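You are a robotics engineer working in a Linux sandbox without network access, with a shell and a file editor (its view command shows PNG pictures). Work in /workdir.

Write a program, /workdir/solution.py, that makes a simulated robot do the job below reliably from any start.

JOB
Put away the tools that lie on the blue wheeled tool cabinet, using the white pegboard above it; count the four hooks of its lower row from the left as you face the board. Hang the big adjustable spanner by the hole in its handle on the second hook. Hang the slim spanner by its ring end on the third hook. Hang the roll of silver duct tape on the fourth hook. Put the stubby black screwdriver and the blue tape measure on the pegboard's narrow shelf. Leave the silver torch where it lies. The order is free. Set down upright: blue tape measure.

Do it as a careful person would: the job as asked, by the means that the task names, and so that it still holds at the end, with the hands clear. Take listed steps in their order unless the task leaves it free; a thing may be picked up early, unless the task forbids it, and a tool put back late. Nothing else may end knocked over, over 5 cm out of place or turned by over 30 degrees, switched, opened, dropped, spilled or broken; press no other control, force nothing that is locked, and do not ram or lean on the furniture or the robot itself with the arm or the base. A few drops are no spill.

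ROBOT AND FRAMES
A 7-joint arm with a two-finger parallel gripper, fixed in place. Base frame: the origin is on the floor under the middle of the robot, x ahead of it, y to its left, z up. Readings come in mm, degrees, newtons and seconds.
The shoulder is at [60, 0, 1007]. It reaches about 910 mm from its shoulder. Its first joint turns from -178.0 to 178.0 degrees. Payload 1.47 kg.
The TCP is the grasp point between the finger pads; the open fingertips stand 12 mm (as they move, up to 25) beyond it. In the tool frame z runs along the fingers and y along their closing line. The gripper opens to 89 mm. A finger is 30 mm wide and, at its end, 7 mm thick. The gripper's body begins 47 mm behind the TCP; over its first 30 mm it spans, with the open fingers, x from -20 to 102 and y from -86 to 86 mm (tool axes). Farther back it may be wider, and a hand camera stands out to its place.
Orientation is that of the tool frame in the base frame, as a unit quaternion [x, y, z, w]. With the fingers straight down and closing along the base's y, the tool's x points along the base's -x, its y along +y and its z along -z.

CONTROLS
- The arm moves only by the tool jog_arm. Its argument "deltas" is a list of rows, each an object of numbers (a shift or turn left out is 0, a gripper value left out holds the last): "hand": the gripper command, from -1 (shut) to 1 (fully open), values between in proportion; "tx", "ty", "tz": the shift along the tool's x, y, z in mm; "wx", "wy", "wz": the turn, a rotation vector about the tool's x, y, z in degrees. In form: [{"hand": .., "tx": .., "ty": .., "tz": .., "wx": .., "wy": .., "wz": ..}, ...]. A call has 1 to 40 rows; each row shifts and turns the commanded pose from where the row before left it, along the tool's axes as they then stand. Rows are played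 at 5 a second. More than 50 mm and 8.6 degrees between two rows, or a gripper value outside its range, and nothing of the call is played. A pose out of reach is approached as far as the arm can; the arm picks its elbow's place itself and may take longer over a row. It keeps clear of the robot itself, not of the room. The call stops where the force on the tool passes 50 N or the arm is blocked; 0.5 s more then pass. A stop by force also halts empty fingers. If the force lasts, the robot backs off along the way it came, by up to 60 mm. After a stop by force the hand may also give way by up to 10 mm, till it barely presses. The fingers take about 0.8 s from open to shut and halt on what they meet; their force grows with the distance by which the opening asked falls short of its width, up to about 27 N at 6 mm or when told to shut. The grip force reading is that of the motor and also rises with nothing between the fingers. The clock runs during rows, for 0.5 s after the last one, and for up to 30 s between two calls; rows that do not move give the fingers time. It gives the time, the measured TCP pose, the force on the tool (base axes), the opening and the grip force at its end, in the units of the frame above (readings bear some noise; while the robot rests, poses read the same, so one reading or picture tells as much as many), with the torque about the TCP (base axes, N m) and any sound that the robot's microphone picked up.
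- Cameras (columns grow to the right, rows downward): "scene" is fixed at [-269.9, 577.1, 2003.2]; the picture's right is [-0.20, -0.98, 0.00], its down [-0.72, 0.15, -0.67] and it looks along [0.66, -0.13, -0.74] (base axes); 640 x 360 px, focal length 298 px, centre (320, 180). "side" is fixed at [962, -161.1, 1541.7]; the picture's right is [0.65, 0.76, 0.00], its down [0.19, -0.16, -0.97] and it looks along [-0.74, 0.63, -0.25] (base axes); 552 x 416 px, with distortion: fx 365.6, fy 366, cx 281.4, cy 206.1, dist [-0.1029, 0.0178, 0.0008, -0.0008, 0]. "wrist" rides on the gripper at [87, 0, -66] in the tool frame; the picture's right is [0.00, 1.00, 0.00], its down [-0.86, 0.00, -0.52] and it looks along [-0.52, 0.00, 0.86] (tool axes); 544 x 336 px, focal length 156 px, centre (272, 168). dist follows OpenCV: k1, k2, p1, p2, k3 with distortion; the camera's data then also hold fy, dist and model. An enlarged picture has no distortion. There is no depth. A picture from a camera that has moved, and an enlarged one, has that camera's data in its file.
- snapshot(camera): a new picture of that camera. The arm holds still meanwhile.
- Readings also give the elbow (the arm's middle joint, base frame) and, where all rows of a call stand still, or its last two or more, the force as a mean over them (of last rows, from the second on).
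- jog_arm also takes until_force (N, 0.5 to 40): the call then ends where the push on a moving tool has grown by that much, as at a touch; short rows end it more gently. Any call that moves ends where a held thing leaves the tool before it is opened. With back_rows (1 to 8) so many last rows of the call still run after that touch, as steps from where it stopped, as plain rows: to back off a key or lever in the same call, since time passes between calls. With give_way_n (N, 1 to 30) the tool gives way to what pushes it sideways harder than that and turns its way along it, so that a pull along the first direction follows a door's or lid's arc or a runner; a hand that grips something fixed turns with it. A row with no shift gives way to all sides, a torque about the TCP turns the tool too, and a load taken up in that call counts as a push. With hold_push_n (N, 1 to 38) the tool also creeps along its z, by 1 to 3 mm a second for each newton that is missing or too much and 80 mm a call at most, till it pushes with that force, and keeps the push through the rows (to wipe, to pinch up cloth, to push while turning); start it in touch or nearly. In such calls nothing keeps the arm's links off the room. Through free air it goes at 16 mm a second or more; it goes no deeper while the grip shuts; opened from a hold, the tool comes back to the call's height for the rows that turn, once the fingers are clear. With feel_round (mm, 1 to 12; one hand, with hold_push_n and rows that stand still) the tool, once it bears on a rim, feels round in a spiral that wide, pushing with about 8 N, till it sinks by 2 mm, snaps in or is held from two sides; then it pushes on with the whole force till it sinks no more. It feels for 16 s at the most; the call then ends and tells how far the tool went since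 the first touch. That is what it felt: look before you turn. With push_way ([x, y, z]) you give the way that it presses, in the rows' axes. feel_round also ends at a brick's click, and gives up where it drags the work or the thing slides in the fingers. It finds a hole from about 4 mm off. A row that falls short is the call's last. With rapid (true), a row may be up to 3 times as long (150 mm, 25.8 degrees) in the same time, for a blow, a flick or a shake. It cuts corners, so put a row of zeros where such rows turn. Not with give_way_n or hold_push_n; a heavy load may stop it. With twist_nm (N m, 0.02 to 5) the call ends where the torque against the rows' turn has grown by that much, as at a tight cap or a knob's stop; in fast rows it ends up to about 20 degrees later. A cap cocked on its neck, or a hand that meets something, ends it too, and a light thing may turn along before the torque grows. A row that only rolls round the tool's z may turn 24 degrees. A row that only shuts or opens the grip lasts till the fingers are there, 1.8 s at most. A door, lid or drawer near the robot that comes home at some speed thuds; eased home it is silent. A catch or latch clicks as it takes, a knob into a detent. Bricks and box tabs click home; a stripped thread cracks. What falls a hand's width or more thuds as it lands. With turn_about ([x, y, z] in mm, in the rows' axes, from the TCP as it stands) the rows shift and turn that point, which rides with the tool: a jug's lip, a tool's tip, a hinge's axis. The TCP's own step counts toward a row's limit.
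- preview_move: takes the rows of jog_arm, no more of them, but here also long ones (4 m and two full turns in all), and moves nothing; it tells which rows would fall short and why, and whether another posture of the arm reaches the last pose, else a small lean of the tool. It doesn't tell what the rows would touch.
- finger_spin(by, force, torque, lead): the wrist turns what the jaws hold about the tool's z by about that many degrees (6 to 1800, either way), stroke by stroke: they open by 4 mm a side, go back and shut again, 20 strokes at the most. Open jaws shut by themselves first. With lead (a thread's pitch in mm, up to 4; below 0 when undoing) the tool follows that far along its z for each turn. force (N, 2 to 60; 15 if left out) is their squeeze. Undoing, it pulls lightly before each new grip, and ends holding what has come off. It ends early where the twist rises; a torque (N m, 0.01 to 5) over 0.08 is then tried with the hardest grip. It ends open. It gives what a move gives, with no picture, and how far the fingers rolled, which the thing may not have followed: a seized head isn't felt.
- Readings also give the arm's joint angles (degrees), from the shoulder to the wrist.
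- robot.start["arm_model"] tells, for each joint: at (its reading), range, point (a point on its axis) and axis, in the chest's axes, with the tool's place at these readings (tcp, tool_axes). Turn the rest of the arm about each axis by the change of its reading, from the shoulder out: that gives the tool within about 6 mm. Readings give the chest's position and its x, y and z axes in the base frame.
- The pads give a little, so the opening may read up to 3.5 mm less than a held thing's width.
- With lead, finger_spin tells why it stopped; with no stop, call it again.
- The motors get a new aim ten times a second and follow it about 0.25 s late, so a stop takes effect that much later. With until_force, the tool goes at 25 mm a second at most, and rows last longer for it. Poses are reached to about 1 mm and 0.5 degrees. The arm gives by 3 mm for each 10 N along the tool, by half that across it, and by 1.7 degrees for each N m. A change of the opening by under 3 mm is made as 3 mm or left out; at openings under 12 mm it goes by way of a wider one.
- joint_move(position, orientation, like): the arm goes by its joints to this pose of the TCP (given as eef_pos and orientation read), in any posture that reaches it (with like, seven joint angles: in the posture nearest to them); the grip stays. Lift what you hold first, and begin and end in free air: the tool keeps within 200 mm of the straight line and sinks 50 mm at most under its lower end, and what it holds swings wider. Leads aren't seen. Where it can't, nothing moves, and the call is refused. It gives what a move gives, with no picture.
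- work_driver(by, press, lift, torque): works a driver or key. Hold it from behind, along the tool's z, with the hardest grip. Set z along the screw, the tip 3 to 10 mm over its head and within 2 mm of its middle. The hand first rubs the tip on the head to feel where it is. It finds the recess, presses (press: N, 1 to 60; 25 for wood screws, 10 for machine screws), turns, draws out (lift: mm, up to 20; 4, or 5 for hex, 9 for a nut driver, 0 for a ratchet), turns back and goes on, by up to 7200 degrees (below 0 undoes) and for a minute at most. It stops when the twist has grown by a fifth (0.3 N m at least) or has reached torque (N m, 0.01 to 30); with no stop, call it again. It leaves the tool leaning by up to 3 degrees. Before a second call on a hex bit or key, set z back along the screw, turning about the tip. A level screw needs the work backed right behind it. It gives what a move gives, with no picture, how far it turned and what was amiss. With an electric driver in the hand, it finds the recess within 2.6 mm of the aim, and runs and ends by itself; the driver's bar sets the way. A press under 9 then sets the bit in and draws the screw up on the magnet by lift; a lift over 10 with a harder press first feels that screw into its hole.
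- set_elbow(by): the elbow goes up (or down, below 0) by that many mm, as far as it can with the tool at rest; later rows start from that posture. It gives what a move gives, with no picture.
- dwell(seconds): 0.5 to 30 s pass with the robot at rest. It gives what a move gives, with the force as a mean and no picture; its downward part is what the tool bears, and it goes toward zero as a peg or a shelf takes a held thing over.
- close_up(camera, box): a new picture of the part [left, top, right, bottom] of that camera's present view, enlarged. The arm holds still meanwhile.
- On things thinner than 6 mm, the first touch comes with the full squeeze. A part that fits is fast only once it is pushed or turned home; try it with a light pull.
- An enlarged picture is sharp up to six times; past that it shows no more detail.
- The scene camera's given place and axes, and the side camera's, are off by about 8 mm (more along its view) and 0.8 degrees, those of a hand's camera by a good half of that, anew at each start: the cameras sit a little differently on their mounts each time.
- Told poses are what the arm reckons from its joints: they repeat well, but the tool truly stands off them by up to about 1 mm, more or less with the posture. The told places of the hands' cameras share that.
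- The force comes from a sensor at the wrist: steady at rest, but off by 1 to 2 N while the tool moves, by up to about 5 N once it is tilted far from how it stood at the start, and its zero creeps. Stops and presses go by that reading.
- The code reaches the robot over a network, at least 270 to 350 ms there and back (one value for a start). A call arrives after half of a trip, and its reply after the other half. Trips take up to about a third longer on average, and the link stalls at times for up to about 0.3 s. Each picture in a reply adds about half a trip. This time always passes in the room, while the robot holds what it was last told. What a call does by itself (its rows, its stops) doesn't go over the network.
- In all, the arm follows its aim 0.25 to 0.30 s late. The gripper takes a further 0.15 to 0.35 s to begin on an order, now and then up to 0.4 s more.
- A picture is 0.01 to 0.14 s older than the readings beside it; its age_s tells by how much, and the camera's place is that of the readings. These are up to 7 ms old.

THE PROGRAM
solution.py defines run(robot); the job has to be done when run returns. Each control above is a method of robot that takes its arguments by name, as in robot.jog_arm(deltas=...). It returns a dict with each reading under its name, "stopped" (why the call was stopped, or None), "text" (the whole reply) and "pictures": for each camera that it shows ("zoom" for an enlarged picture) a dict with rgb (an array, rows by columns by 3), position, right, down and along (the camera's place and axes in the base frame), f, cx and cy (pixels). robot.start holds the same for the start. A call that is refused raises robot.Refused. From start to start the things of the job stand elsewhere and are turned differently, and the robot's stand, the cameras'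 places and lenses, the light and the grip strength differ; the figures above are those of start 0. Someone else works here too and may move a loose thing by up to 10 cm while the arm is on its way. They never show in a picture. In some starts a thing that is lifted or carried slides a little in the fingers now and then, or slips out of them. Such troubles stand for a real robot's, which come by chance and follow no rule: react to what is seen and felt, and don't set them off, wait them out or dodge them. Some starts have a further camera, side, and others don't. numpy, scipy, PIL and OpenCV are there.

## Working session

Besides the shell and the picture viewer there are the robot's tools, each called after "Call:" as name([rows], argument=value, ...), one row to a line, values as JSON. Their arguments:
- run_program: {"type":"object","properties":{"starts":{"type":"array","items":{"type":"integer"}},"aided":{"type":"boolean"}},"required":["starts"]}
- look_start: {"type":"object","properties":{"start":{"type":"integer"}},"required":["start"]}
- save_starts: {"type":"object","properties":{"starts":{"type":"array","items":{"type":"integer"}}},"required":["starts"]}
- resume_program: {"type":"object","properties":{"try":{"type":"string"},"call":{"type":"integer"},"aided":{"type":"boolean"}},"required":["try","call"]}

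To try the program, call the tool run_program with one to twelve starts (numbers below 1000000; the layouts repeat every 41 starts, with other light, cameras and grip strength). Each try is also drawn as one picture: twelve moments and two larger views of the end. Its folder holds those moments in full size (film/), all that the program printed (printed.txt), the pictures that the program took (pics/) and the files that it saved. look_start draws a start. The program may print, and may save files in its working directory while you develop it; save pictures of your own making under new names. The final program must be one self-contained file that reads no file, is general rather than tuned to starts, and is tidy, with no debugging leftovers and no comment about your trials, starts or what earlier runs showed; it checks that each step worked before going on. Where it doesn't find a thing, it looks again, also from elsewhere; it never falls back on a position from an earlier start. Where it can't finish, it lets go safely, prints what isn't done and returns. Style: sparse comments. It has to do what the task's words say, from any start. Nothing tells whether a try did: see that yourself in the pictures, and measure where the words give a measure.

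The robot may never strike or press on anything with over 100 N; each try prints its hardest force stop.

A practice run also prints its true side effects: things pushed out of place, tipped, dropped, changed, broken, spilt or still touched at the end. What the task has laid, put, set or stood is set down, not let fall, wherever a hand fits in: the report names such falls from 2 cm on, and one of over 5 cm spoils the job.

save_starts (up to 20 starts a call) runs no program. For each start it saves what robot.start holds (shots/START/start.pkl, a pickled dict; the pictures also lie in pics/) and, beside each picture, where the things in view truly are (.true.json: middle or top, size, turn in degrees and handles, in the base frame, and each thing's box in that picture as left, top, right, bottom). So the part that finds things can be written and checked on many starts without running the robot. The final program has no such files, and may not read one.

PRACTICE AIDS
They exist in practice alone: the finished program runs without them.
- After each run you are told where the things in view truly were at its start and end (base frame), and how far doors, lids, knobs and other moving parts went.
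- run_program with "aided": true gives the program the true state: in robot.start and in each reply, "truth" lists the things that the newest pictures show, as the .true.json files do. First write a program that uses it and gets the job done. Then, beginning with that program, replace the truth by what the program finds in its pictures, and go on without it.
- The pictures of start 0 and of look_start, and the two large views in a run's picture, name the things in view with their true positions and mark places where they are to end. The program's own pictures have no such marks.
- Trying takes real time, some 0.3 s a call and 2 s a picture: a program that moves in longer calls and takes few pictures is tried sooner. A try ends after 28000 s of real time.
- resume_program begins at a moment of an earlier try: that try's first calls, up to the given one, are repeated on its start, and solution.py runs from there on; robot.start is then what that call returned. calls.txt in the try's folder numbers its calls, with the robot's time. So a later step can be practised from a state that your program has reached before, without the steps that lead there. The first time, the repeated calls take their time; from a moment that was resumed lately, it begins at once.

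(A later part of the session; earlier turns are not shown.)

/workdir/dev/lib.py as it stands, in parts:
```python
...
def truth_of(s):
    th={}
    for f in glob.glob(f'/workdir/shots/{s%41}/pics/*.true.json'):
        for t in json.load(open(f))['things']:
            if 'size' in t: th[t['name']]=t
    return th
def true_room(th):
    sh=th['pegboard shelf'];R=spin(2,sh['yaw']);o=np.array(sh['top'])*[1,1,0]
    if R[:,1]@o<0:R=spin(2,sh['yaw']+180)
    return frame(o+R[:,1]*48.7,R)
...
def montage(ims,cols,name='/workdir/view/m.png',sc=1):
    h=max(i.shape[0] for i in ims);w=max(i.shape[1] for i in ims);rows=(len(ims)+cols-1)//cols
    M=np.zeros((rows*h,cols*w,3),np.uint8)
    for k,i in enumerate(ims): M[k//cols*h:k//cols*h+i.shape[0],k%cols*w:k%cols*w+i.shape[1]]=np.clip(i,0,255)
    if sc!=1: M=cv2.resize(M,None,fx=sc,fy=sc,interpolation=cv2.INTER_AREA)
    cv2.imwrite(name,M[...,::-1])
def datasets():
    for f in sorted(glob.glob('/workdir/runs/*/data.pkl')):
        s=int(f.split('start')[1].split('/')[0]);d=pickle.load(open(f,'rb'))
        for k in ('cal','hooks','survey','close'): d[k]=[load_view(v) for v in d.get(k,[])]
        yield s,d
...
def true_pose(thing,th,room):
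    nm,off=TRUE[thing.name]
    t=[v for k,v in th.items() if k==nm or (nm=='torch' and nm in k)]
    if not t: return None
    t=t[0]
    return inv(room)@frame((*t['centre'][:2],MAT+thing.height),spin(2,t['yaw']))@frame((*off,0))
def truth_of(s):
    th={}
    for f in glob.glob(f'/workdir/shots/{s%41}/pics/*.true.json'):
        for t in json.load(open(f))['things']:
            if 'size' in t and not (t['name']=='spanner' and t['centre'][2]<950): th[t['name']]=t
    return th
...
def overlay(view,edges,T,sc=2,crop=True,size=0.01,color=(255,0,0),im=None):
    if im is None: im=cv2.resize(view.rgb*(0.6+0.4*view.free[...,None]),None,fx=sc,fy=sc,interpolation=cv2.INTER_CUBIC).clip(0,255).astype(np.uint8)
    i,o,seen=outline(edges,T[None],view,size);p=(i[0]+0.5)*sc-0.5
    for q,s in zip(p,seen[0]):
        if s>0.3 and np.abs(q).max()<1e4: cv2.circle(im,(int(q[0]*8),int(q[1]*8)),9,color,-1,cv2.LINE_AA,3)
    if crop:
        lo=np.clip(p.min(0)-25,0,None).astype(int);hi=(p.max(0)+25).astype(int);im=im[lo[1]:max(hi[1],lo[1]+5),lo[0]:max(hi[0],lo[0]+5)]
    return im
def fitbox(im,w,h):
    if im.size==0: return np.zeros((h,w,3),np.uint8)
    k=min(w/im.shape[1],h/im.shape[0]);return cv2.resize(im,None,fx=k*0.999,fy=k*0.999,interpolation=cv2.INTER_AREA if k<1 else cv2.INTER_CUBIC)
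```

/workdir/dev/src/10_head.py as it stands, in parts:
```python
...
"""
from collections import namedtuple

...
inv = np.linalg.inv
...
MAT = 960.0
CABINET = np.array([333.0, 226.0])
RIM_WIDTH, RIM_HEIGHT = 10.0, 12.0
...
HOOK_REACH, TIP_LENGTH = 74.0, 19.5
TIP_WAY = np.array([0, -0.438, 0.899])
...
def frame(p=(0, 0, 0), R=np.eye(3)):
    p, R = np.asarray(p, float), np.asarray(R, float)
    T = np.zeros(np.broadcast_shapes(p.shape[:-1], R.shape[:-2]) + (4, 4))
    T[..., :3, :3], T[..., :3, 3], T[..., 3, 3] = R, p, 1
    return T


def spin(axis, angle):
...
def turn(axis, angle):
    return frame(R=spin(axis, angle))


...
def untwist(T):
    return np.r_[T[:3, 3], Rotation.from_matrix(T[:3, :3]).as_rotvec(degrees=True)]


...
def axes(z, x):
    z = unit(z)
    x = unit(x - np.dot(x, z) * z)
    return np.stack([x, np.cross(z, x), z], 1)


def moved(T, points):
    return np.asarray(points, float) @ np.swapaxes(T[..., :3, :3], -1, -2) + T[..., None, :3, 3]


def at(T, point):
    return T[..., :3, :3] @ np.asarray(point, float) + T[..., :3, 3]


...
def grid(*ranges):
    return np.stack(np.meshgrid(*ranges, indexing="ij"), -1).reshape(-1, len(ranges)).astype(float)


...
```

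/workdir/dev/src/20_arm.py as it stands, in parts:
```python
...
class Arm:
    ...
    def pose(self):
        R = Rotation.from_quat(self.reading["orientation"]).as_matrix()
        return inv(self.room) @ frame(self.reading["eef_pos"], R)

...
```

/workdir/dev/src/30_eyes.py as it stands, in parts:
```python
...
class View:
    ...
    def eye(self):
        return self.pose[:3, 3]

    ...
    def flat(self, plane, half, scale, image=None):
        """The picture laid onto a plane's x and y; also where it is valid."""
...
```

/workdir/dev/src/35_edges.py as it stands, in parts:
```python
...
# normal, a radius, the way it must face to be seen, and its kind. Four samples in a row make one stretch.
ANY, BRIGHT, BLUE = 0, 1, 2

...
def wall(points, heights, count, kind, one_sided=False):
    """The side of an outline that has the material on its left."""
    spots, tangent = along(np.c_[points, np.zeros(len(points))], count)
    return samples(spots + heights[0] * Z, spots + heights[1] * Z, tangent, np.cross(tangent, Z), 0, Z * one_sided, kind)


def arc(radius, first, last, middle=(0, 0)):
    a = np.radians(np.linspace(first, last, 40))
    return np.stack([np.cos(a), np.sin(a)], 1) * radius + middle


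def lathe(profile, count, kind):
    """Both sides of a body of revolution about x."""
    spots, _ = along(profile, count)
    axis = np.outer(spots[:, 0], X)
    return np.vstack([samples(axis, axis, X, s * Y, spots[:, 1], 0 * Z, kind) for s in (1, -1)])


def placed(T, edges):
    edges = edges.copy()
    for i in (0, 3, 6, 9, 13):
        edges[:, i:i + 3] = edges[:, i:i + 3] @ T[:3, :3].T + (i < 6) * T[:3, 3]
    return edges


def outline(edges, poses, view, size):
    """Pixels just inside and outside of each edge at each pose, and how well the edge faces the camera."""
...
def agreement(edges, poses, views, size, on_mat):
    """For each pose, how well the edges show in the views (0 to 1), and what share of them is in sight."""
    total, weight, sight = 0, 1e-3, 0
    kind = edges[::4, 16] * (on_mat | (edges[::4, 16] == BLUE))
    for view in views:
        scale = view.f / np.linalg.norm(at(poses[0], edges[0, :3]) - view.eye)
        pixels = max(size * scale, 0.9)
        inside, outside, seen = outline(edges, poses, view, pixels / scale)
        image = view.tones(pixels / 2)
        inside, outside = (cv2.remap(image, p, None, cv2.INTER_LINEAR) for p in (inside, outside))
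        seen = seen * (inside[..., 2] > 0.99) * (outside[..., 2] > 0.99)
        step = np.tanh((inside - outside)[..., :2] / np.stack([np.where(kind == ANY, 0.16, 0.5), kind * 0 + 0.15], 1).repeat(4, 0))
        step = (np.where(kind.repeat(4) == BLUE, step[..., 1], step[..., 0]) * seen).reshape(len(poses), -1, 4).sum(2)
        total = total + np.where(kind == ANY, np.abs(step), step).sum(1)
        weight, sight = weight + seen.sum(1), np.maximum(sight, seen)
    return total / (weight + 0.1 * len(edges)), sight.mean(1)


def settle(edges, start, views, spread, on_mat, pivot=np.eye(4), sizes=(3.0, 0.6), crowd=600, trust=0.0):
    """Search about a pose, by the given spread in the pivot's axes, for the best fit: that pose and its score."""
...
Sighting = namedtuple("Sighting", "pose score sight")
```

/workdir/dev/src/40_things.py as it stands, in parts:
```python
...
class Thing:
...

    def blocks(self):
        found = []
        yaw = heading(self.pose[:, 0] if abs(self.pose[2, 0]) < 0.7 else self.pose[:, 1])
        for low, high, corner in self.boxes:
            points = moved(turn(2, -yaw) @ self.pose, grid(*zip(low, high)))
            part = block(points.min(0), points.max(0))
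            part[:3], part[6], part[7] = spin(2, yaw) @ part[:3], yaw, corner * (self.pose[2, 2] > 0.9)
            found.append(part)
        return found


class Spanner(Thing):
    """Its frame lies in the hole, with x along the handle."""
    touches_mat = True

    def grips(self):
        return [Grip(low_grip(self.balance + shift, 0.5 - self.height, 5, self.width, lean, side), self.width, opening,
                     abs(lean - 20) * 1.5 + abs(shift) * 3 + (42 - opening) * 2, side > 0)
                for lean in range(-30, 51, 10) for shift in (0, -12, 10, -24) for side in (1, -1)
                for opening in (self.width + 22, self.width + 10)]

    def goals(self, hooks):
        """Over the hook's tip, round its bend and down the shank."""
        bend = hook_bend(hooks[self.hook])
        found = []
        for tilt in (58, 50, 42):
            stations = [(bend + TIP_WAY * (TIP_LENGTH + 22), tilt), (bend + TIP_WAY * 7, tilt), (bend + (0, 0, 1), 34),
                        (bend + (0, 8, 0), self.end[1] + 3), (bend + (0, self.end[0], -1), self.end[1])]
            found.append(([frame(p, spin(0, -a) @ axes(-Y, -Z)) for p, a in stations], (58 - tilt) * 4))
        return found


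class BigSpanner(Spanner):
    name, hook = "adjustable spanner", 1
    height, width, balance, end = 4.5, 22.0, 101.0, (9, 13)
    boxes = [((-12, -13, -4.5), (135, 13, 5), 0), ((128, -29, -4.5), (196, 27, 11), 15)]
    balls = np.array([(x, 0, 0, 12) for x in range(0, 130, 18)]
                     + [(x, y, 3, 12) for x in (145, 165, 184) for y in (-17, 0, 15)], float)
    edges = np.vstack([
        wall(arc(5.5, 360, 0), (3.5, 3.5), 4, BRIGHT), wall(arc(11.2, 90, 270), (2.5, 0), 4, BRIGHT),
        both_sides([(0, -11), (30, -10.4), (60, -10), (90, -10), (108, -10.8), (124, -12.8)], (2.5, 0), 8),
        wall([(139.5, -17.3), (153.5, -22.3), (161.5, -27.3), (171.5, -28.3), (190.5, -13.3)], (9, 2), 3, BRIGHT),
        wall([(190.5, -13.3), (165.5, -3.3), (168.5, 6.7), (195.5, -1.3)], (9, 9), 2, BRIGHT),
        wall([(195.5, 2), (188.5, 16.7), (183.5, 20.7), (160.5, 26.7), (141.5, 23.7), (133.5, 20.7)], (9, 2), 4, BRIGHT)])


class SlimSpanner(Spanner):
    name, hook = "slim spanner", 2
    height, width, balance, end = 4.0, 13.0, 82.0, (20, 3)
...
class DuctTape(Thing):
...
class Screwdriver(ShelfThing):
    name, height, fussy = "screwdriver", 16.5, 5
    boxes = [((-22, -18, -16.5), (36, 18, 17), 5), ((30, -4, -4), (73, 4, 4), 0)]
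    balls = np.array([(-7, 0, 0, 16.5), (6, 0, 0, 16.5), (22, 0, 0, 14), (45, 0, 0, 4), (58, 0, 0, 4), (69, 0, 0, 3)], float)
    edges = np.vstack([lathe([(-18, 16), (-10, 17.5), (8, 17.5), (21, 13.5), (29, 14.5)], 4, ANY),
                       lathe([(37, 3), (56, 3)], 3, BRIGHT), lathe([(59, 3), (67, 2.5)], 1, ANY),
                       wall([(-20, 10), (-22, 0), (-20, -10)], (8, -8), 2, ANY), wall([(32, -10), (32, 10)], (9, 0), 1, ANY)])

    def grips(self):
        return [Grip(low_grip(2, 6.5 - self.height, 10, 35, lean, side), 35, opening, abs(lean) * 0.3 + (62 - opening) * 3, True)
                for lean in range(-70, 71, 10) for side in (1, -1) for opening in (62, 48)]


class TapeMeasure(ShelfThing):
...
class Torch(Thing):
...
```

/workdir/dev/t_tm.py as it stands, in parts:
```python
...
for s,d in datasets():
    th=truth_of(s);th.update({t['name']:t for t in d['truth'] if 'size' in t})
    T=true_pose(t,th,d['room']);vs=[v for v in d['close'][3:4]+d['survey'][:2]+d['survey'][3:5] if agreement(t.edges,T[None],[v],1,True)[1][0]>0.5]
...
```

View /workdir/view/m.png

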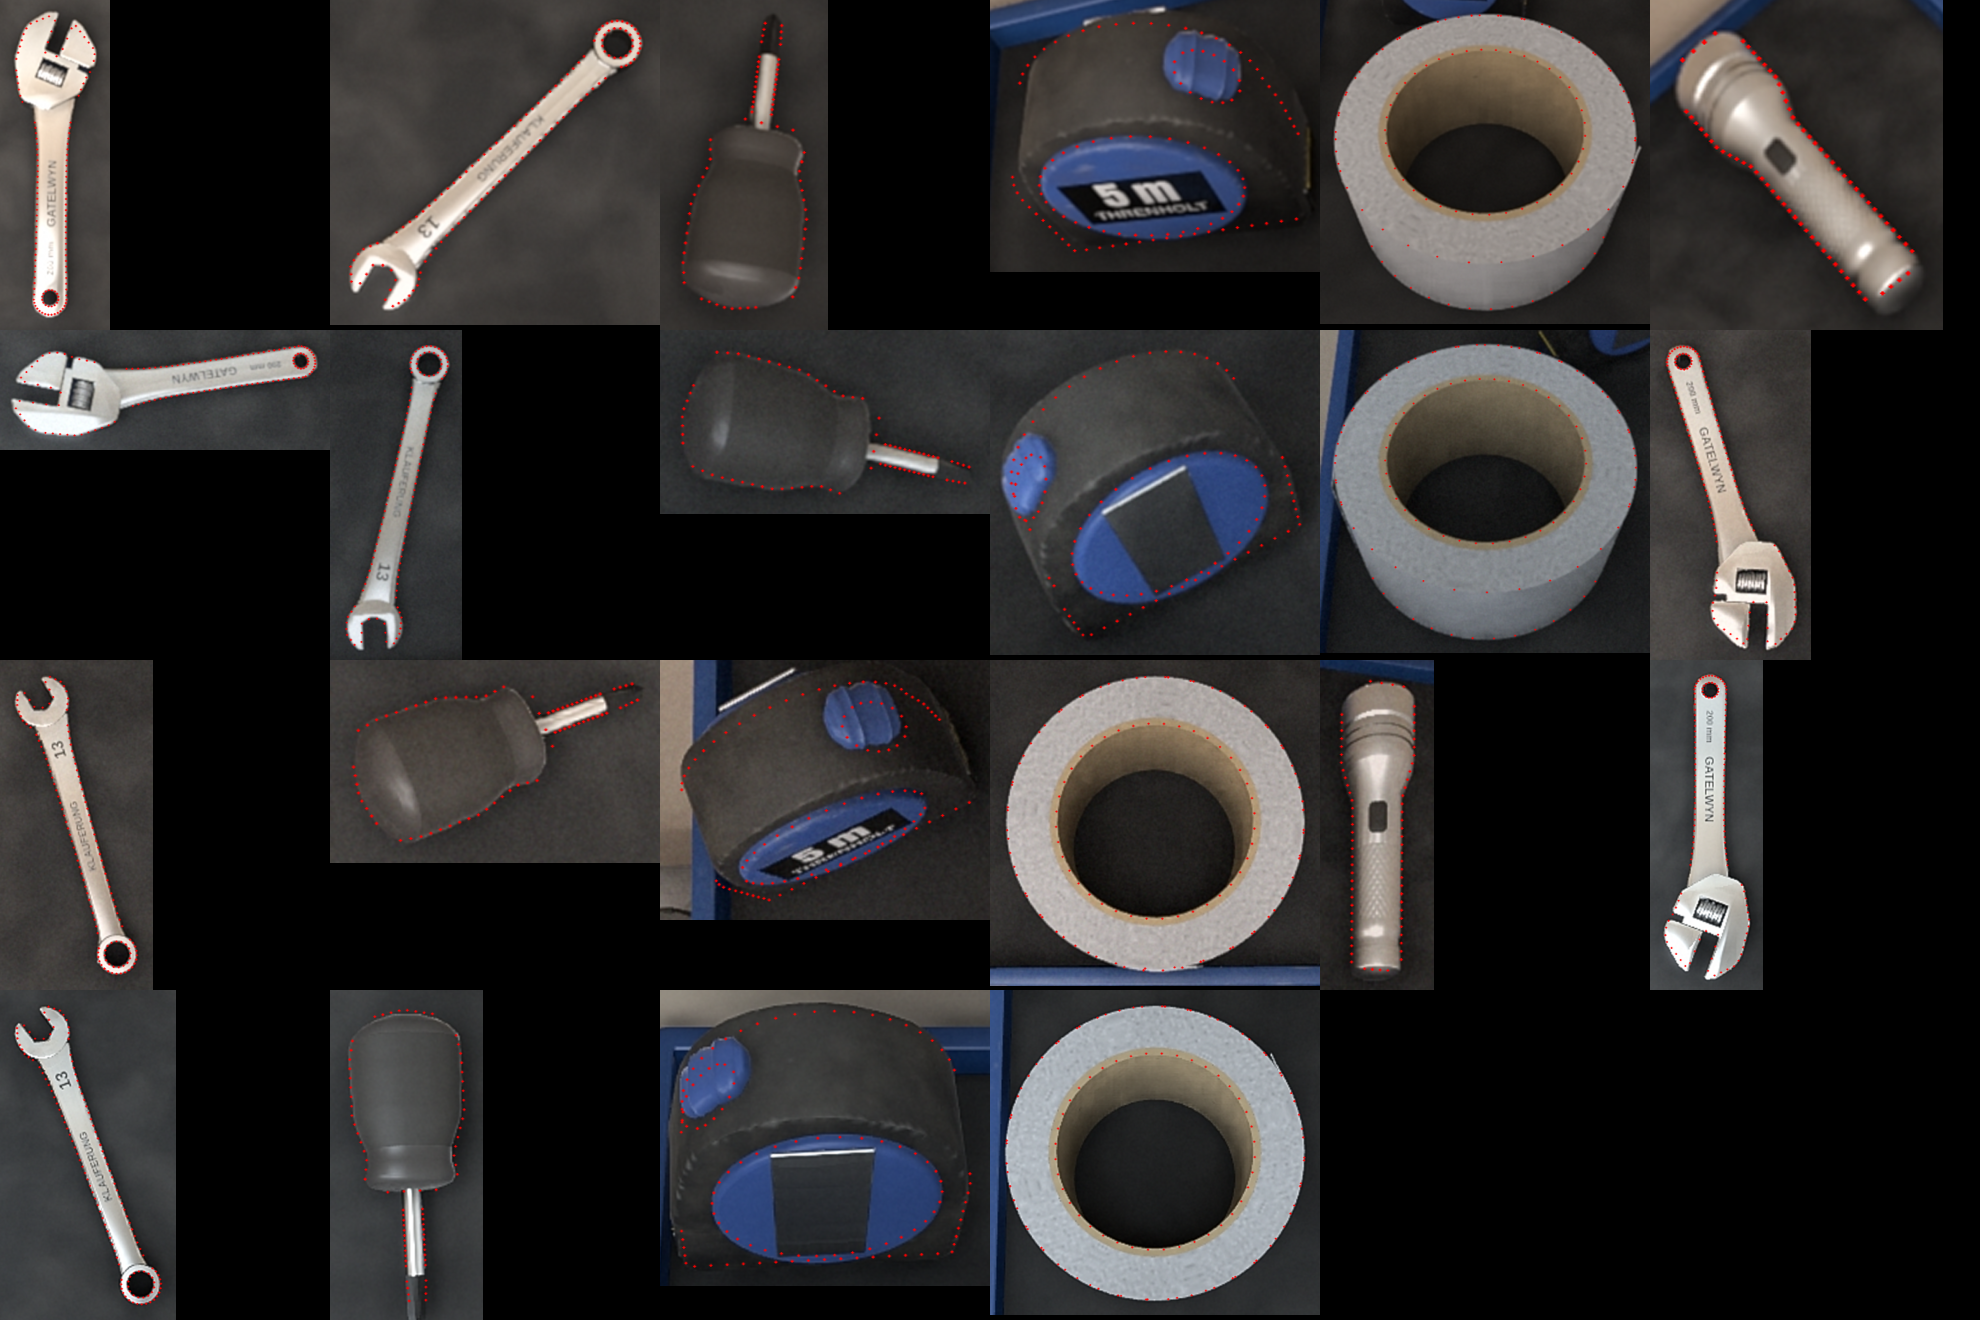

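```bash
cd /workdir; sed -i "s/for t in d\['truth'\] if 'size' in t}/for t in d['truth'] or [] if 'size' in t}/" dev/t_tm.py; python3 dev/t_tm.py
```

```text
2 0.7353853598313742 {'R': 34.7, 'cx': -0.3, 'cz': 0.0, 'y0': -15.2, 'y1': 14.6, 'front': 36.6, 'back': -33.8, 'rd': 28.5, 'dx': -1.5, 'dz': -1.0, 'd0': 17.2, 'd1': 15.0, 'ang': 41.8, 'bl': 10.0, 'bw': 8.0, 'bh': 35.6}
1.5 0.7216768966117598 {'R': 34.7, 'cx': -0.3, 'cz': -0.9, 'y0': -15.2, 'y1': 14.2, 'front': 36.2, 'back': -33.8, 'rd': 28.5, 'dx': -1.5, 'dz': -0.6, 'd0': 17.2, 'd1': 15.4, 'ang': 40.9, 'bl': 10.0, 'bw': 8.0, 'bh': 36.1}
1 0.6725774018932547 {'R': 34.7, 'cx': -0.3, 'cz': -0.9, 'y0': -15.2, 'y1': 14.2, 'front': 36.2, 'back': -34.1, 'rd': 28.5, 'dx': -1.5, 'dz': -0.3, 'd0': 17.2, 'd1': 15.8, 'ang': 40.3, 'bl': 10.0, 'bw': 8.0, 'bh': 36.4}
0.8 0.6524638244482122 {'R': 34.7, 'cx': -0.3, 'cz': -0.9, 'y0': -15.2, 'y1': 14.2, 'front': 36.2, 'back': -34.1, 'rd': 28.5, 'dx': -1.5, 'dz': -0.0, 'd0': 17.2, 'd1': 16.0, 'ang': 40.3, 'bl': 10.0, 'bw': 8.0, 'bh': 36.4}
[[-0.45 -0.48 -0.15 -0.2  -0.89  0.8   1.1   1.    0.01]
 [ 0.9   0.96  0.52  0.58  0.1  -0.3  -0.83 -0.2  -0.39]
 [-0.69 -0.64 -2.06  0.84  1.11 -1.83 -0.22 -2.28 -0.63]]
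```

View /workdir/view/m.png

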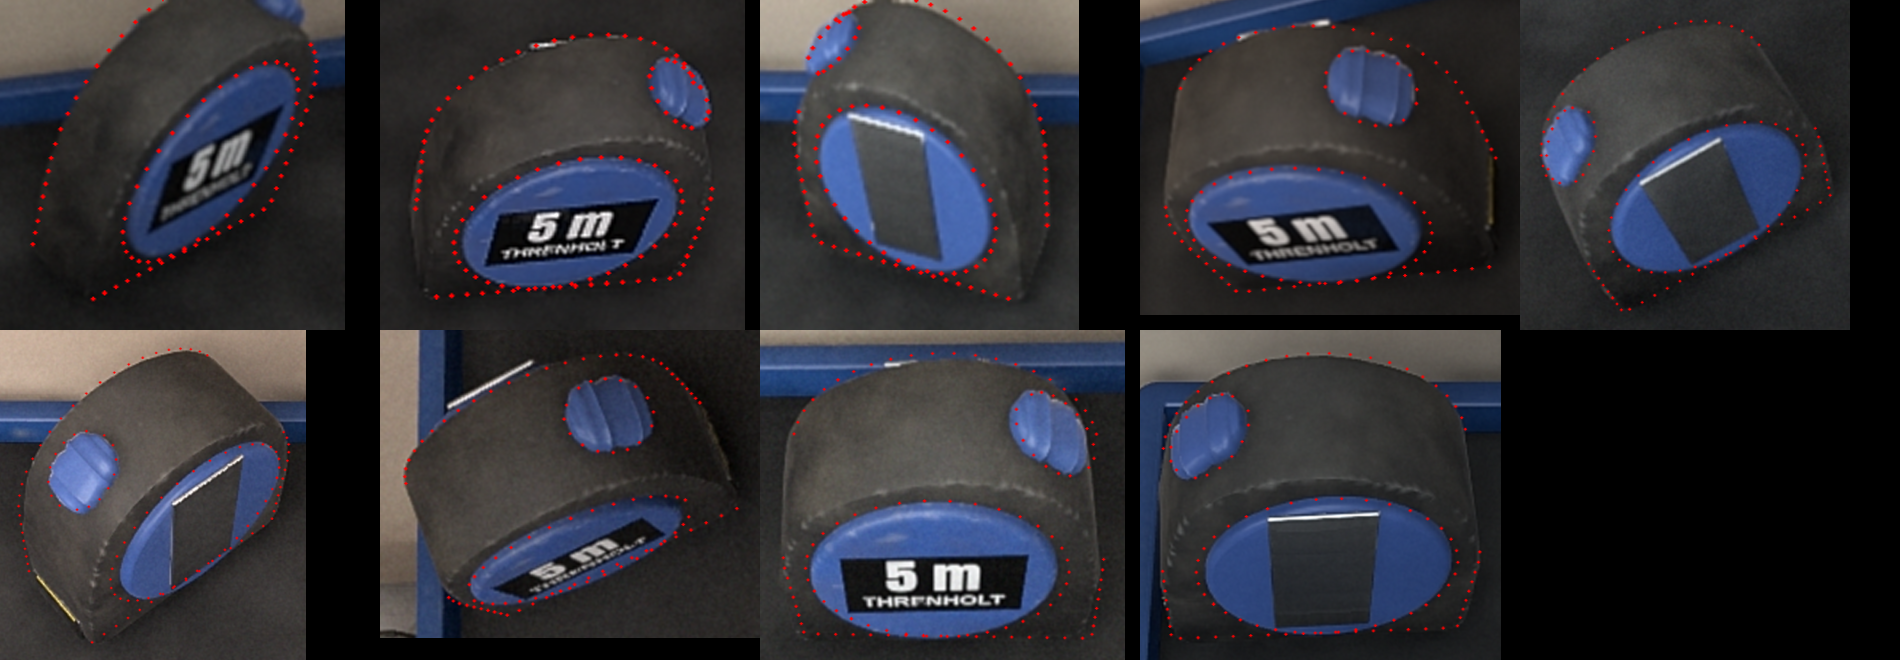

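```bash
cd /workdir; python3 - <<'E'
s=open('dev/src/40_things.py').read()
a=s.index("    edges = np.vstack(\n        [placed(turn(0, 90)");b=s.index("    def grips",a)
s=s[:a]+"""    edges = np.vstack(
        [placed(turn(0, 90), wall([(36, -32), (35, -12), *arc(34.5, 0, 180, (-0.8, -0.8)), (-34.5, -32), (36, -32)],
                                  (-14.7, 14.7), 14, ANY))]
        + [placed(frame((-1.5, 0, 0)) @ turn(0, a), wall(arc(27.5, 0, 360), (15, 18), 9, BLUE, True)) for a in (90, -90)]
        + [placed(frame((-1.5, 0, 0)) @ turn(1, 40.5), wall(arc(1, 0, 360) * (10, 8), (35, 37.5), 4, BLUE, True))])

    def looks(self):
        return super().looks() + [(self.edges, frame((0, 0, MAT + 18), spin(0, a))) for a in (90, -90)]

"""+s[b:]
s=s.replace("""    def blocks(self):
        found = []""","""    def looks(self):
        \"\"\"The ways it may lie on the mat: its edges and its pose before any shift or yaw.\"\"\"
        return [(self.edges, frame((0, 0, MAT + self.height)))]

    def blocks(self):
        found = []""")
s=s.replace("""    touches_mat = True

""","""    touches_mat = True

    def looks(self):
        edges, rest = type(self).edges, frame((0, 0, MAT + self.height))
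        return [(edges, rest), (placed(np.diag([1, -1, 1, 1]), edges), rest)]

""")
s=s.replace("lathe([(37, 3), (56, 3)], 3, BRIGHT), lathe([(59, 3), (67, 2.5)], 1, ANY)","lathe([(35, 2.8), (55, 2.8)], 3, BRIGHT), lathe([(58, 2.8), (66, 2.3)], 1, ANY)")
open('dev/src/40_things.py','w').write(s)
s=open('dev/src/35_edges.py').read()
s=s.replace("ANY, BRIGHT, BLUE = 0, 1, 2","DARK, ANY, BRIGHT, BLUE = -1, 0, 1, 2").replace("on_mat","signed")
s=s.replace("np.where(kind == ANY, np.abs(step), step).sum(1)","np.where(kind == ANY, np.abs(step), step * np.sign(kind)).sum(1)")
s=s.replace("np.stack([np.where(kind == ANY, 0.16, 0.5), kind * 0 + 0.15], 1).repeat(4, 0))","full)")
s=s.replace("""    for view in views:
        scale""","""    full = np.stack([np.select([kind == BRIGHT, kind == DARK], [0.5, 0.3], 0.16), np.full(len(kind), 0.15)], 1).repeat(4, 0)
    for view in views:
        scale""")
s=s.replace("""def placed(T""","""def rod(a, b, radius, count):
    way = np.subtract(b, a, dtype=float)
    T = frame(a, axes(np.cross(way, X), way))
    return placed(T, lathe([(0, radius), (np.linalg.norm(way), radius)], count, DARK))


def placed(T""")
open('dev/src/35_edges.py','w').write(s)
E
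cat > dev/src/50_find.py <<'E'
# ---------------------------------------------------------------- finding things

SCALE = 2.0


def mat_map(views, cabinet, height, channel):
    """What all the views agree on at a height over the cabinet: how bright or how blue it is there."""
    half, layers = CABINET + 16, []
    for view in views:
        tones, seen = view.flat(cabinet @ frame((0, 0, height)), half, SCALE, view.tones(1))
        if seen.sum() > 500:
            value = tones[..., 0] - np.percentile(tones[..., 0][seen], 30) if channel == BRIGHT else tones[..., 1] * 3.5
            layers.append(np.where(seen, np.clip((value - 0.3) / 0.45, 0, 1), np.nan))
    return np.nan_to_num(np.fmin.reduce(layers + [np.full(seen.shape, np.nan)]), nan=0.3).astype(np.float32)


def peaks(score, count):
    tops = np.argwhere(score == ndimage.maximum_filter(score, 13))
    return tops[np.argsort(-score[tuple(tops.T)])[:count]]


def bright_seeds(edges, rest, views, cabinet):
    """Likely poses of a thing with bright parts, by sliding its outline over the mat."""
    edges = placed(rest, edges[edges[:, 16] == BRIGHT])
    bright = cv2.GaussianBlur(mat_map(views, cabinet, edges[:, 2].mean(), BRIGHT), (0, 0), 0.7)
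    middle = edges[:, :3].mean(0) * (1, 1, 0)
    spots = np.vstack([edges[:, :3] - middle + (edges[:, 12:13] + d) * edges[:, 9:12] for d in (-2.5, 3.5)])
    size, yaws, scores = int(np.linalg.norm(spots[:, :2], axis=1).max() / SCALE) + 2, np.arange(0, 360, 4), []
    for yaw in yaws:
        cells = np.round(spots @ spin(2, yaw)[:2].T / SCALE).astype(int) + size
        kernel = np.zeros((2 * size + 1,) * 2, np.float32)
        np.add.at(kernel, (cells[:, 1], cells[:, 0]), np.repeat([1, -1], len(edges)))
        scores.append(cv2.filter2D(bright, -1, kernel, borderType=cv2.BORDER_REPLICATE))
    scores = np.array(scores)
    found = []
    for row, column in peaks(scores.max(0), 3):
        for flip in (0, 180):
            spot = np.array([column, row]) * SCALE - CABINET - 16
            found.append(cabinet @ frame((*spot, 0), spin(2, yaws[scores[:, row, column].argmax()] + flip)) @ frame(-middle) @ rest)
    return found


def blue_seeds(edges, rest, views, cabinet):
    """Likely poses of a thing with blue parts, from the blue that is not the cabinet's rim."""
    found = []
    for view in views:
        blue = np.minimum(view.tones(1)[..., 1], 0.3) * view.free
        rays = view.rays(np.argwhere(blue > 0.13)[:, ::-1]) @ view.pose[:3, :3].T
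        low, high = (moved(inv(cabinet), view.eye + rays * (z - view.eye[2]) / np.minimum(rays[:, 2:], -1e-3))[:, :2]
                     for z in (MAT + RIM_HEIGHT / 2, MAT + 38))
        keep = (np.abs((np.abs(low) - CABINET).max(1) + 5) > 16) & (np.abs(high) < CABINET + 10).all(1)
        found.append((high[keep], np.full(keep.sum(), 1 / view.f ** 2)))
    spots, weights = (np.concatenate(part) for part in zip(*found))
    counts = np.histogram2d(*spots.T, [np.arange(-h - 12, h + 13, 4) for h in CABINET], weights=weights)[0]
    seeds = []
    for cell in peaks(ndimage.gaussian_filter(counts, 4), 2):
        tries = grid(range(-28, 29, 4), range(-28, 29, 4), range(0, 360, 12))
        poses = cabinet @ frame(np.c_[tries[:, :2] + cell * 4 - CABINET - 10, tries[:, :1] * 0], spin(2, tries[:, 2])) @ rest
        near = [v for v in views if agreement(edges, poses[len(poses) // 2][None], [v], 3, True)[1] > 0.2][:3]
        if near:
            seeds += list(poses[np.argsort(-agreement(edges[::2][:len(edges) // 8 * 4], poses, near, 3.5, True)[0])[:3]])
    return seeds


def on_mat(edges, pose, views, spread=4.0):
    """The best fit near a pose, sliding and turning on the mat."""
    pivot = frame(at(pose, edges[:, :3].mean(0)))
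    views = [v for v in views if agreement(edges, pose[None], [v], 3, True)[1] > 0.1]
    if not views:
        return Sighting(pose, 0, 0)
    return settle(edges, pose, views, (spread, spread, 0, 0, 0, spread), True, pivot, crowd=int(40 * spread))


def search(thing, views, cabinet):
    """The best sighting of a thing anywhere on the mat, and the edges it shows."""
    found = [(Sighting(None, 0, 0), thing.edges)]
    for edges, rest in thing.looks():
        seeds = (blue_seeds if BLUE in edges[:, 16] else bright_seeds)(edges, rest, views, cabinet)
        if seeds:
            rough = agreement(edges, np.array(seeds), views, 3, True)[0]
            found += [(on_mat(edges, seeds[n], views), edges) for n in np.argsort(-rough)[:3] if rough[n] > 0.6 * rough.max()]
        if max(f[0].score for f in found) > 0.6 and not isinstance(thing, Spanner):
            break
    return max(found, key=lambda f: f[0].score)


def hook_edges(prongs, reach):
    """A hook's frame lies on the board, level with its bend."""
    parts = []
    for x in prongs:
        bend = np.array([x, -reach, 0])
        parts += [rod((x, -10, (10 - reach) * 0.07), bend, 2.3, 5), rod(bend + 2 * TIP_WAY, bend + TIP_LENGTH * TIP_WAY, 2.3, 3)]
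    return np.vstack(parts)


SINGLE_HOOK, DOUBLE_HOOK = hook_edges([0], HOOK_REACH), hook_edges([-11.5, 11.5], HOOK_REACH + 11)


E
cat > dev/t_search.py <<'E'
exec(open('/workdir/dev/lib.py').read())
things=[BigSpanner(),SlimSpanner(),Screwdriver(),TapeMeasure(),DuctTape(),Torch()]
for s,d in datasets():
    th=truth_of(s);th.update({t['name']:t for t in d['truth'] or [] if 'size' in t and not (t['name']=='spanner' and t['centre'][2]<950)})
    line=f'{s:3d}'
    for t in things:
        T=true_pose(t,th,d['room']);t0=time.time()
        r,e=search(t,d['survey'],d['cabinet'])
        err=untwist(inv(T)@r.pose) if T is not None and r.pose is not None else np.zeros(6)*np.nan
        line+=f' | {t.name[:4]} {np.linalg.norm(err[:3]):4.1f} {0 if t.name[0]=="d" else np.linalg.norm(err[3:]):4.1f} s{r.score:.2f}{" " if e is t.edges else "M"}{time.time()-t0:3.0f}s'
    print(line,flush=True)
E
python3 dev/t_search.py
cat > dev/t_hook.py <<'E'
exec(open('/workdir/dev/lib.py').read())
ims=[]
for s,d in datasets():
    if s not in (1,10,27): continue
    g=grid(np.arange(-430,431,2.0),np.arange(1390,1461,2.0));poses=frame(np.c_[g[:,0],g[:,0]*0,g[:,1]])
    for E in (SINGLE_HOOK,DOUBLE_HOOK):
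        t0=time.time();sc=np.concatenate([agreement(E,poses[i:i+1500],d['cal'],2.0,True)[0] for i in range(0,len(poses),1500)]).reshape(431,-1)
        print(s,round(time.time()-t0,1),[(int(-430+2*r),int(1390+2*c),round(float(sc[r,c]),2)) for r,c in peaks(sc,7)])
    ims+=[v.rgb for v in d['cal'][:3]]+[v.rgb for v in d['hooks'][1:3]+d['hooks'][5:]]
montage(ims,6,sc=0.6)
E
python3 dev/t_hook.py
```

```text
  1 | adju  2.0  0.0 s0.90   3s | slim  2.1  0.1 s0.90   4s | scre 101.4  7.4 s0.64   1s | tape  1.0  0.7 s0.73   3s | duct  1.0  0.0 s0.70   1s | torc  nan  nan s0.76   1s
 18 | adju  2.1  0.2 s0.89   4s | slim  1.2  0.1 s0.94   4s | scre 393.6 165.7 s0.41   2s | tape  0.9  0.3 s0.71   4s | duct  1.4  0.0 s0.65   2s | torc  nan  nan s0.72   1s
  3 | adju  1.6  0.3 s0.80   4s | slim  1.9  0.5 s0.92   4s | scre 311.0 28.2 s0.43   2s | tape  0.2  1.2 s0.76   3s | duct  0.8  0.0 s0.56   1s | torc  nan  nan s0.68   1s
 10 | adju  1.1  0.1 s0.77   4s | slim  0.2  0.4 s0.87   3s | scre  1.2  2.5 s0.77   1s | tape  0.5  0.7 s0.71   3s | duct  1.4  0.0 s0.73   2s | torc  3.8  0.9 s0.78   1s
 11 | adju  2.6  0.6 s0.85   3s | slim  0.9  0.1 s0.88   4s | scre 270.8 90.4 s0.61   1s | tape  0.7  1.7 s0.70   4s | duct  2.0  0.0 s0.69   2s | torc  nan  nan s0.75   1s
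 20 | adju  0.4  0.6 s0.84   5s | slim  1.1  0.4 s0.89   4s | scre  1.9  1.6 s0.71   2s | tape  1.4  1.6 s0.63   3s | duct  1.6  0.0 s0.61   1s | torc  nan  nan s0.76   1s
 23 | adju  1.7  0.1 s0.91   4s | slim  1.8  0.1 s0.91   5s | scre 323.6 77.6 s0.47   2s | tape  1.7  1.1 s0.72   4s | duct  1.8  0.0 s0.80   2s | torc  nan  nan s0.74   1s
 27 | adju  1.3  0.0 s0.91   3s | slim  0.7  0.4 s0.91   5s | scre  1.3  1.0 s0.73   1s | tape  2.3  1.0 s0.72   2s | duct  0.5  0.0 s0.79   1s | torc  2.0  1.0 s0.81   1s
 35 | adju  1.7  0.1 s0.90   4s | slim  1.9  0.1 s0.88   5s | scre 136.1 151.7 s0.68   1s | tape  2.8  0.8 s0.70   3s | duct  2.5  0.0 s0.75   1s | torc  nan  nan s0.78   1s
  5 | adju  0.5  0.4 s0.90   4s | slim  1.2  0.4 s0.93   4s | scre 498.5 99.5 s0.47   2s | tape  1.3  0.6 s0.78   3s | duct  0.7  0.0 s0.78   2s | torc  nan  nan s0.79   1s
1 2.9 [(118, 1424, 0.57), (-126, 1424, 0.47), (394, 1424, 0.39), (198, 1420, 0.23), (192, 1394, 0.22), (198, 1448, 0.19), (424, 1444, 0.19)]
1 5.7 [(-128, 1426, 0.26), (-106, 1426, 0.21), (178, 1394, 0.2), (178, 1430, 0.19), (108, 1426, 0.18), (388, 1428, 0.17), (412, 1446, 0.17)]
10 2.2 [(-110, 1420, 0.67), (-226, 1418, 0.26), (-138, 1420, 0.26), (418, 1422, 0.25), (390, 1422, 0.23), (324, 1418, 0.23), (110, 1420, 0.23)]
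10 3.7 [(-114, 1422, 0.29), (-90, 1422, 0.26), (378, 1422, 0.25), (350, 1420, 0.21), (404, 1422, 0.21), (322, 1420, 0.2), (294, 1418, 0.19)]
27 2.3 [(-106, 1418, 0.57), (120, 1422, 0.38), (-214, 1416, 0.33), (-204, 1396, 0.27), (-124, 1418, 0.26), (308, 1416, 0.25), (342, 1418, 0.25)]
27 4.5 [(-114, 1420, 0.27), (374, 1420, 0.26), (-92, 1420, 0.25), (350, 1420, 0.21), (-210, 1418, 0.21), (-206, 1438, 0.21), (322, 1418, 0.21)]
```

View /workdir/view/m.png

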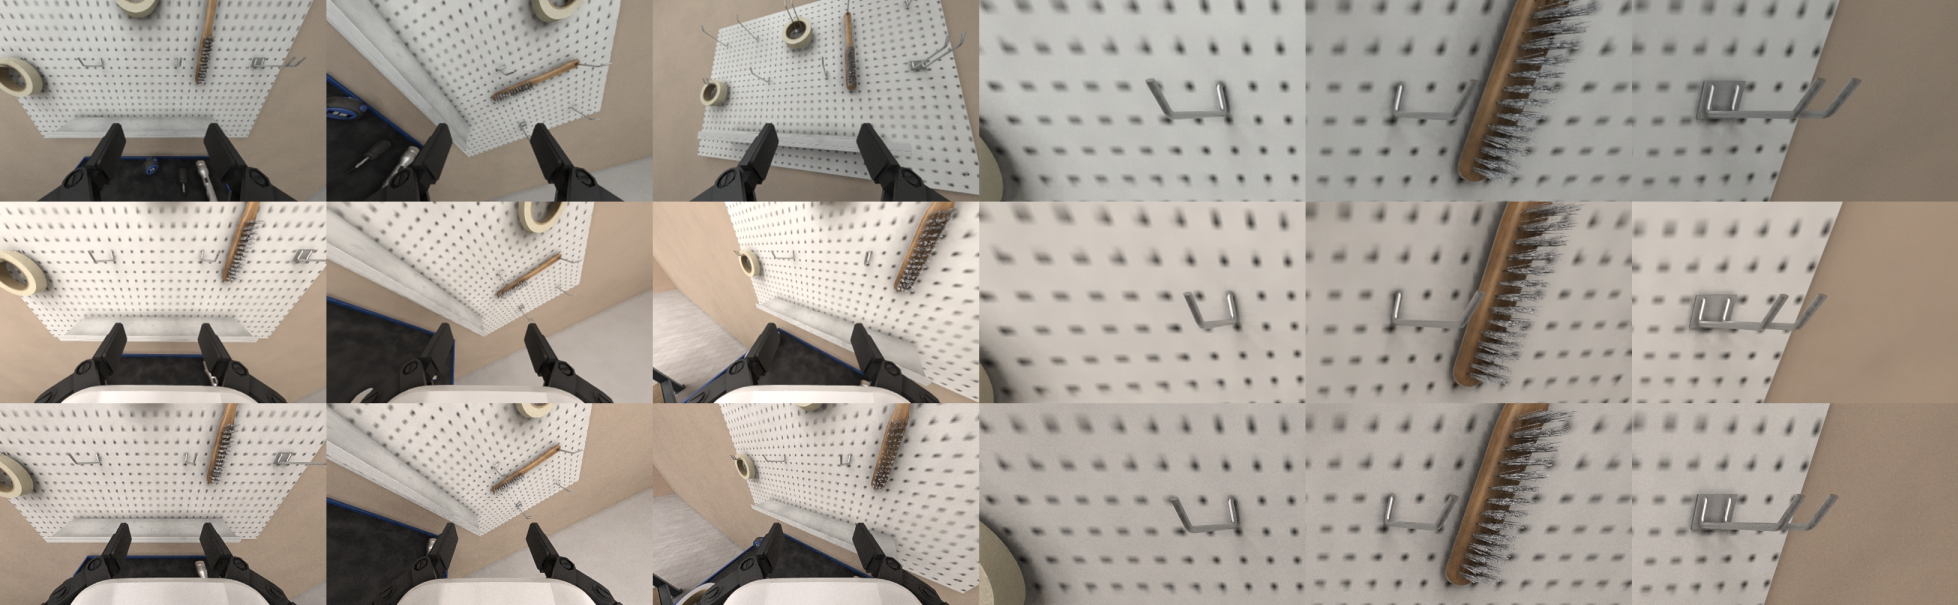

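```bash
cd /workdir; python3 - <<'E'
s=open('dev/src/50_find.py').read()
s=s.replace("""def hook_edges(""","""def without(views, things):
    \"\"\"The views with some things blanked out.\"\"\"
    views = [copy.copy(view) for view in views]
    for view in views:
        view.free, view.blurred = view.free.copy(), {}
        for thing in things:
            _, pixels, seen = outline(thing.edges, thing.pose[None], view, 3)
            if (seen > 0).mean() > 0.4:
                cv2.fillConvexPoly(view.free, cv2.convexHull(np.clip(pixels[seen > 0], -3000, 3000).astype(np.int32)), 0)
    return views


def hook_edges(""")
open('dev/src/50_find.py','w').write(s)
s=open('dev/src/10_head.py').read()
s=s.replace("from collections","import copy\nfrom collections")
open('dev/src/10_head.py','w').write(s)
E
cat > dev/t_search.py <<'E'
exec(open('/workdir/dev/lib.py').read())
ims=[]
for s,d in datasets():
    things=[BigSpanner(),SlimSpanner(),DuctTape(),Torch(),TapeMeasure(),Screwdriver()]
    th=truth_of(s);th.update({t['name']:t for t in d['truth'] or [] if 'size' in t and not (t['name']=='spanner' and t['centre'][2]<950)})
    line=f'{s:3d}'
    for k,t in enumerate(things):
        T=true_pose(t,th,d['room']);t0=time.time()
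        if k in (0,1,2,4): t.pose=T;continue
        vs=without(d['survey'],things[:k])
        r,e=search(t,vs,d['cabinet']);t.pose=r.pose
        err=untwist(inv(T)@r.pose) if T is not None and r.pose is not None else np.zeros(6)*np.nan
        line+=f' | {t.name[:4]} {np.linalg.norm(err[:3]):4.1f} {0 if t.name[0]=="d" else np.linalg.norm(err[3:]):4.1f} s{r.score:.2f}{" " if e is t.edges else "M"}{time.time()-t0:3.0f}s'
    m=mat_map(vs,d['cabinet'],MAT+16.5,BRIGHT);im=np.dstack([m*255]*3).astype(np.uint8)
    for P,c in [(S,(0,0,255)) for S in bright_seeds(*t.looks()[0],vs,d['cabinet'])]+[(T,(0,255,0)),(r.pose,(255,0,0))]:
        p=((moved(inv(d['cabinet'])@P,[(0,0,0),(30,0,0)])[:,:2]+CABINET+16)/SCALE).astype(int);cv2.line(im,tuple(p[0].tolist()),tuple(p[1].tolist()),c)
    ims.append(im[::-1])
    print(line,flush=True)
montage(ims,5)
E
python3 dev/t_search.py
```

```text
  1 | torc  nan  nan s0.76   1s | scre  2.8  2.4 s0.83   2s
 18 | torc  nan  nan s0.72   1s | scre  3.7  0.4 s0.74   1s
  3 | torc  nan  nan s0.68   1s | scre  1.5  3.4 s0.74   2s
 10 | torc  3.8  0.9 s0.78   1s | scre  1.3  2.6 s0.77   2s
 11 | torc  nan  nan s0.75   1s | scre  1.3  2.7 s0.70   1s
 20 | torc  nan  nan s0.76   1s | scre  1.9  1.6 s0.71   2s
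 23 | torc  nan  nan s0.74   1s | scre  0.7  0.1 s0.75   2s
 27 | torc  2.0  1.0 s0.81   2s | scre  1.2  1.0 s0.72   1s
 35 | torc  nan  nan s0.78   1s | scre 568.4 101.4 s0.64   2s
  5 | torc  nan  nan s0.79   2s | scre  0.4  3.7 s0.75   2s
```

```bash
cd /workdir; cat > dev/t_hook.py <<'E'
exec(open('/workdir/dev/lib.py').read())
ims=[]
for s,d in datasets():
    th=truth_of(s);Tr=inv(d['room'])@true_room(th);line=f'{s:3d} room {untwist(Tr)[[0,1,5]]}'
    for E,x,vs in ((SINGLE_HOOK,-114.3,(1,3)),(SINGLE_HOOK,114.3,(2,4)),(DOUBLE_HOOK,368.3,(5,))):
        vs=[d['hooks'][i] for i in vs]
        g=grid(np.arange(-90,91,2.0)+x,np.arange(1390,1461,2.0));poses=frame(np.c_[g[:,0],g[:,0]*0,g[:,1]])
        sc=agreement(E,poses,vs,2.0,True)[0].reshape(91,-1);pk=peaks(sc,2)
        P=poses.reshape(91,-1,4,4)[tuple(pk[0])]
        r=settle(E,P,vs,(2,0,2,0,0,0),True,P,(2,0.7),100);r2=settle(E,P,vs,(2,2,2,0,0,0),True,P,(2,0.7),100)
        line+=f' | {sc[tuple(pk[0])]:.2f} {sc[tuple(pk[1])]:.2f} {(at(inv(Tr),r.pose[:3,3])-(x,0,1424.7)).round(1)[::2]} {r.score:.2f} {(at(inv(Tr),r2.pose[:3,3])-(x,0,1424.7)).round(1)}'
        if s in (5,10,27): ims+=[fitbox(overlay(v,E,r.pose,4),380,260) for v in vs]
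    print(line)
montage(ims,5)
E
python3 dev/t_hook.py
```

```text
  1 room [ 2.56 -1.54  0.2 ] | 0.70 0.39 [-1.8 -3.9] 0.62 [-5.9  8.7 -4.5] | 0.50 0.36 [-1.7 -3.8] 0.45 [-1.6  1.2 -3.9] | 0.46 0.40 [-3.7 -4.1] 0.38 [ 7.1  9.7 -4.1]
 18 room [-3.73 -1.28  0.  ] | 0.70 0.37 [-1.3 -2.7] 0.63 [-0.6  0.2 -2.6] | 0.65 0.40 [-0.4 -3. ] 0.62 [-0.2 -0.  -2.7] | 0.49 0.42 [-1.7 -3.7] 0.42 [-7.3 -4.7 -2.9]
  3 room [16.3  -0.41  0.03] | 0.69 0.49 [ 1.  -2.7] 0.68 [ 0.7  1.3 -2.7] | 0.37 0.36 [20.6 -3.7] 0.32 [19.7  2.1 -7. ] | 0.47 0.40 [ 0.4 -2.9] 0.41 [ 2.   1.7 -3.3]
 10 room [ 5.04 -1.23  0.08] | 0.65 0.50 [-0.5 -2.4] 0.60 [-0.9  2.6 -2.5] | 0.52 0.31 [ 1.  -2.7] 0.42 [ 1.2 -0.7 -2.4] | 0.48 0.47 [-0.7 -2.8] 0.40 [ 2.9  5.  -3.3]
 11 room [ 1.9  -1.31  0.11] | 0.62 0.46 [-0.2 -2.7] 0.59 [-1.3  4.4 -2.9] | 0.41 0.41 [-0.5 -2.7] 0.38 [-2.1  4.9 -3. ] | 0.48 0.44 [-0.8 -4.4] 0.40 [-2.8 -1.7 -4.2]
 20 room [ 0.86 -0.16  0.09] | 0.63 0.52 [-0.4 -2.7] 0.59 [-0.8  1.  -2.8] | 0.51 0.33 [-0.5 -2.8] 0.43 [ 1.1 -2.3 -2.6] | 0.51 0.49 [-1.1 -4.4] 0.38 [-4.  -4.6 -3.4]
 23 room [-3.35  0.55 -0.06] | 0.65 0.49 [-1.8 -2.3] 0.61 [-2.9  2.  -2.6] | 0.50 0.42 [-1.6 -2.7] 0.41 [-0.1 -2.3 -2.4] | 0.46 0.43 [-0.6 -2.5] 0.40 [ 1.   1.7 -2.6]
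 27 room [ 2.5  -0.31  0.15] | 0.71 0.34 [ 0.4 -2.6] 0.67 [-0.3  2.1 -2.7] | 0.63 0.41 [ 1.6 -2.4] 0.55 [ 1.6 -0.2 -2.5] | 0.45 0.41 [-0.4 -3.9] 0.40 [-2.6 -2.9 -3.6]
 35 room [ 6.95 -0.96 -0.3 ] | 0.67 0.48 [-2.  -2.3] 0.61 [-4.7  7.4 -2.7] | 0.39 0.32 [-1.  -4.7] 0.34 [-3.9  6.4 -2.2] | 0.45 0.41 [-2.4 -1.9] 0.36 [ 8.5 13.7 -2.9]
  5 room [ 7.54 -0.01  0.17] | 0.67 0.52 [ 0.2 -2.5] 0.66 [-2.1  6.5 -3. ] | 0.36 0.35 [23.2 -5.6] 0.28 [22.9  1.4 -4.2] | 0.44 0.41 [-0.5 -3.7] 0.36 [ 1.4  0.9 -3.9]
```

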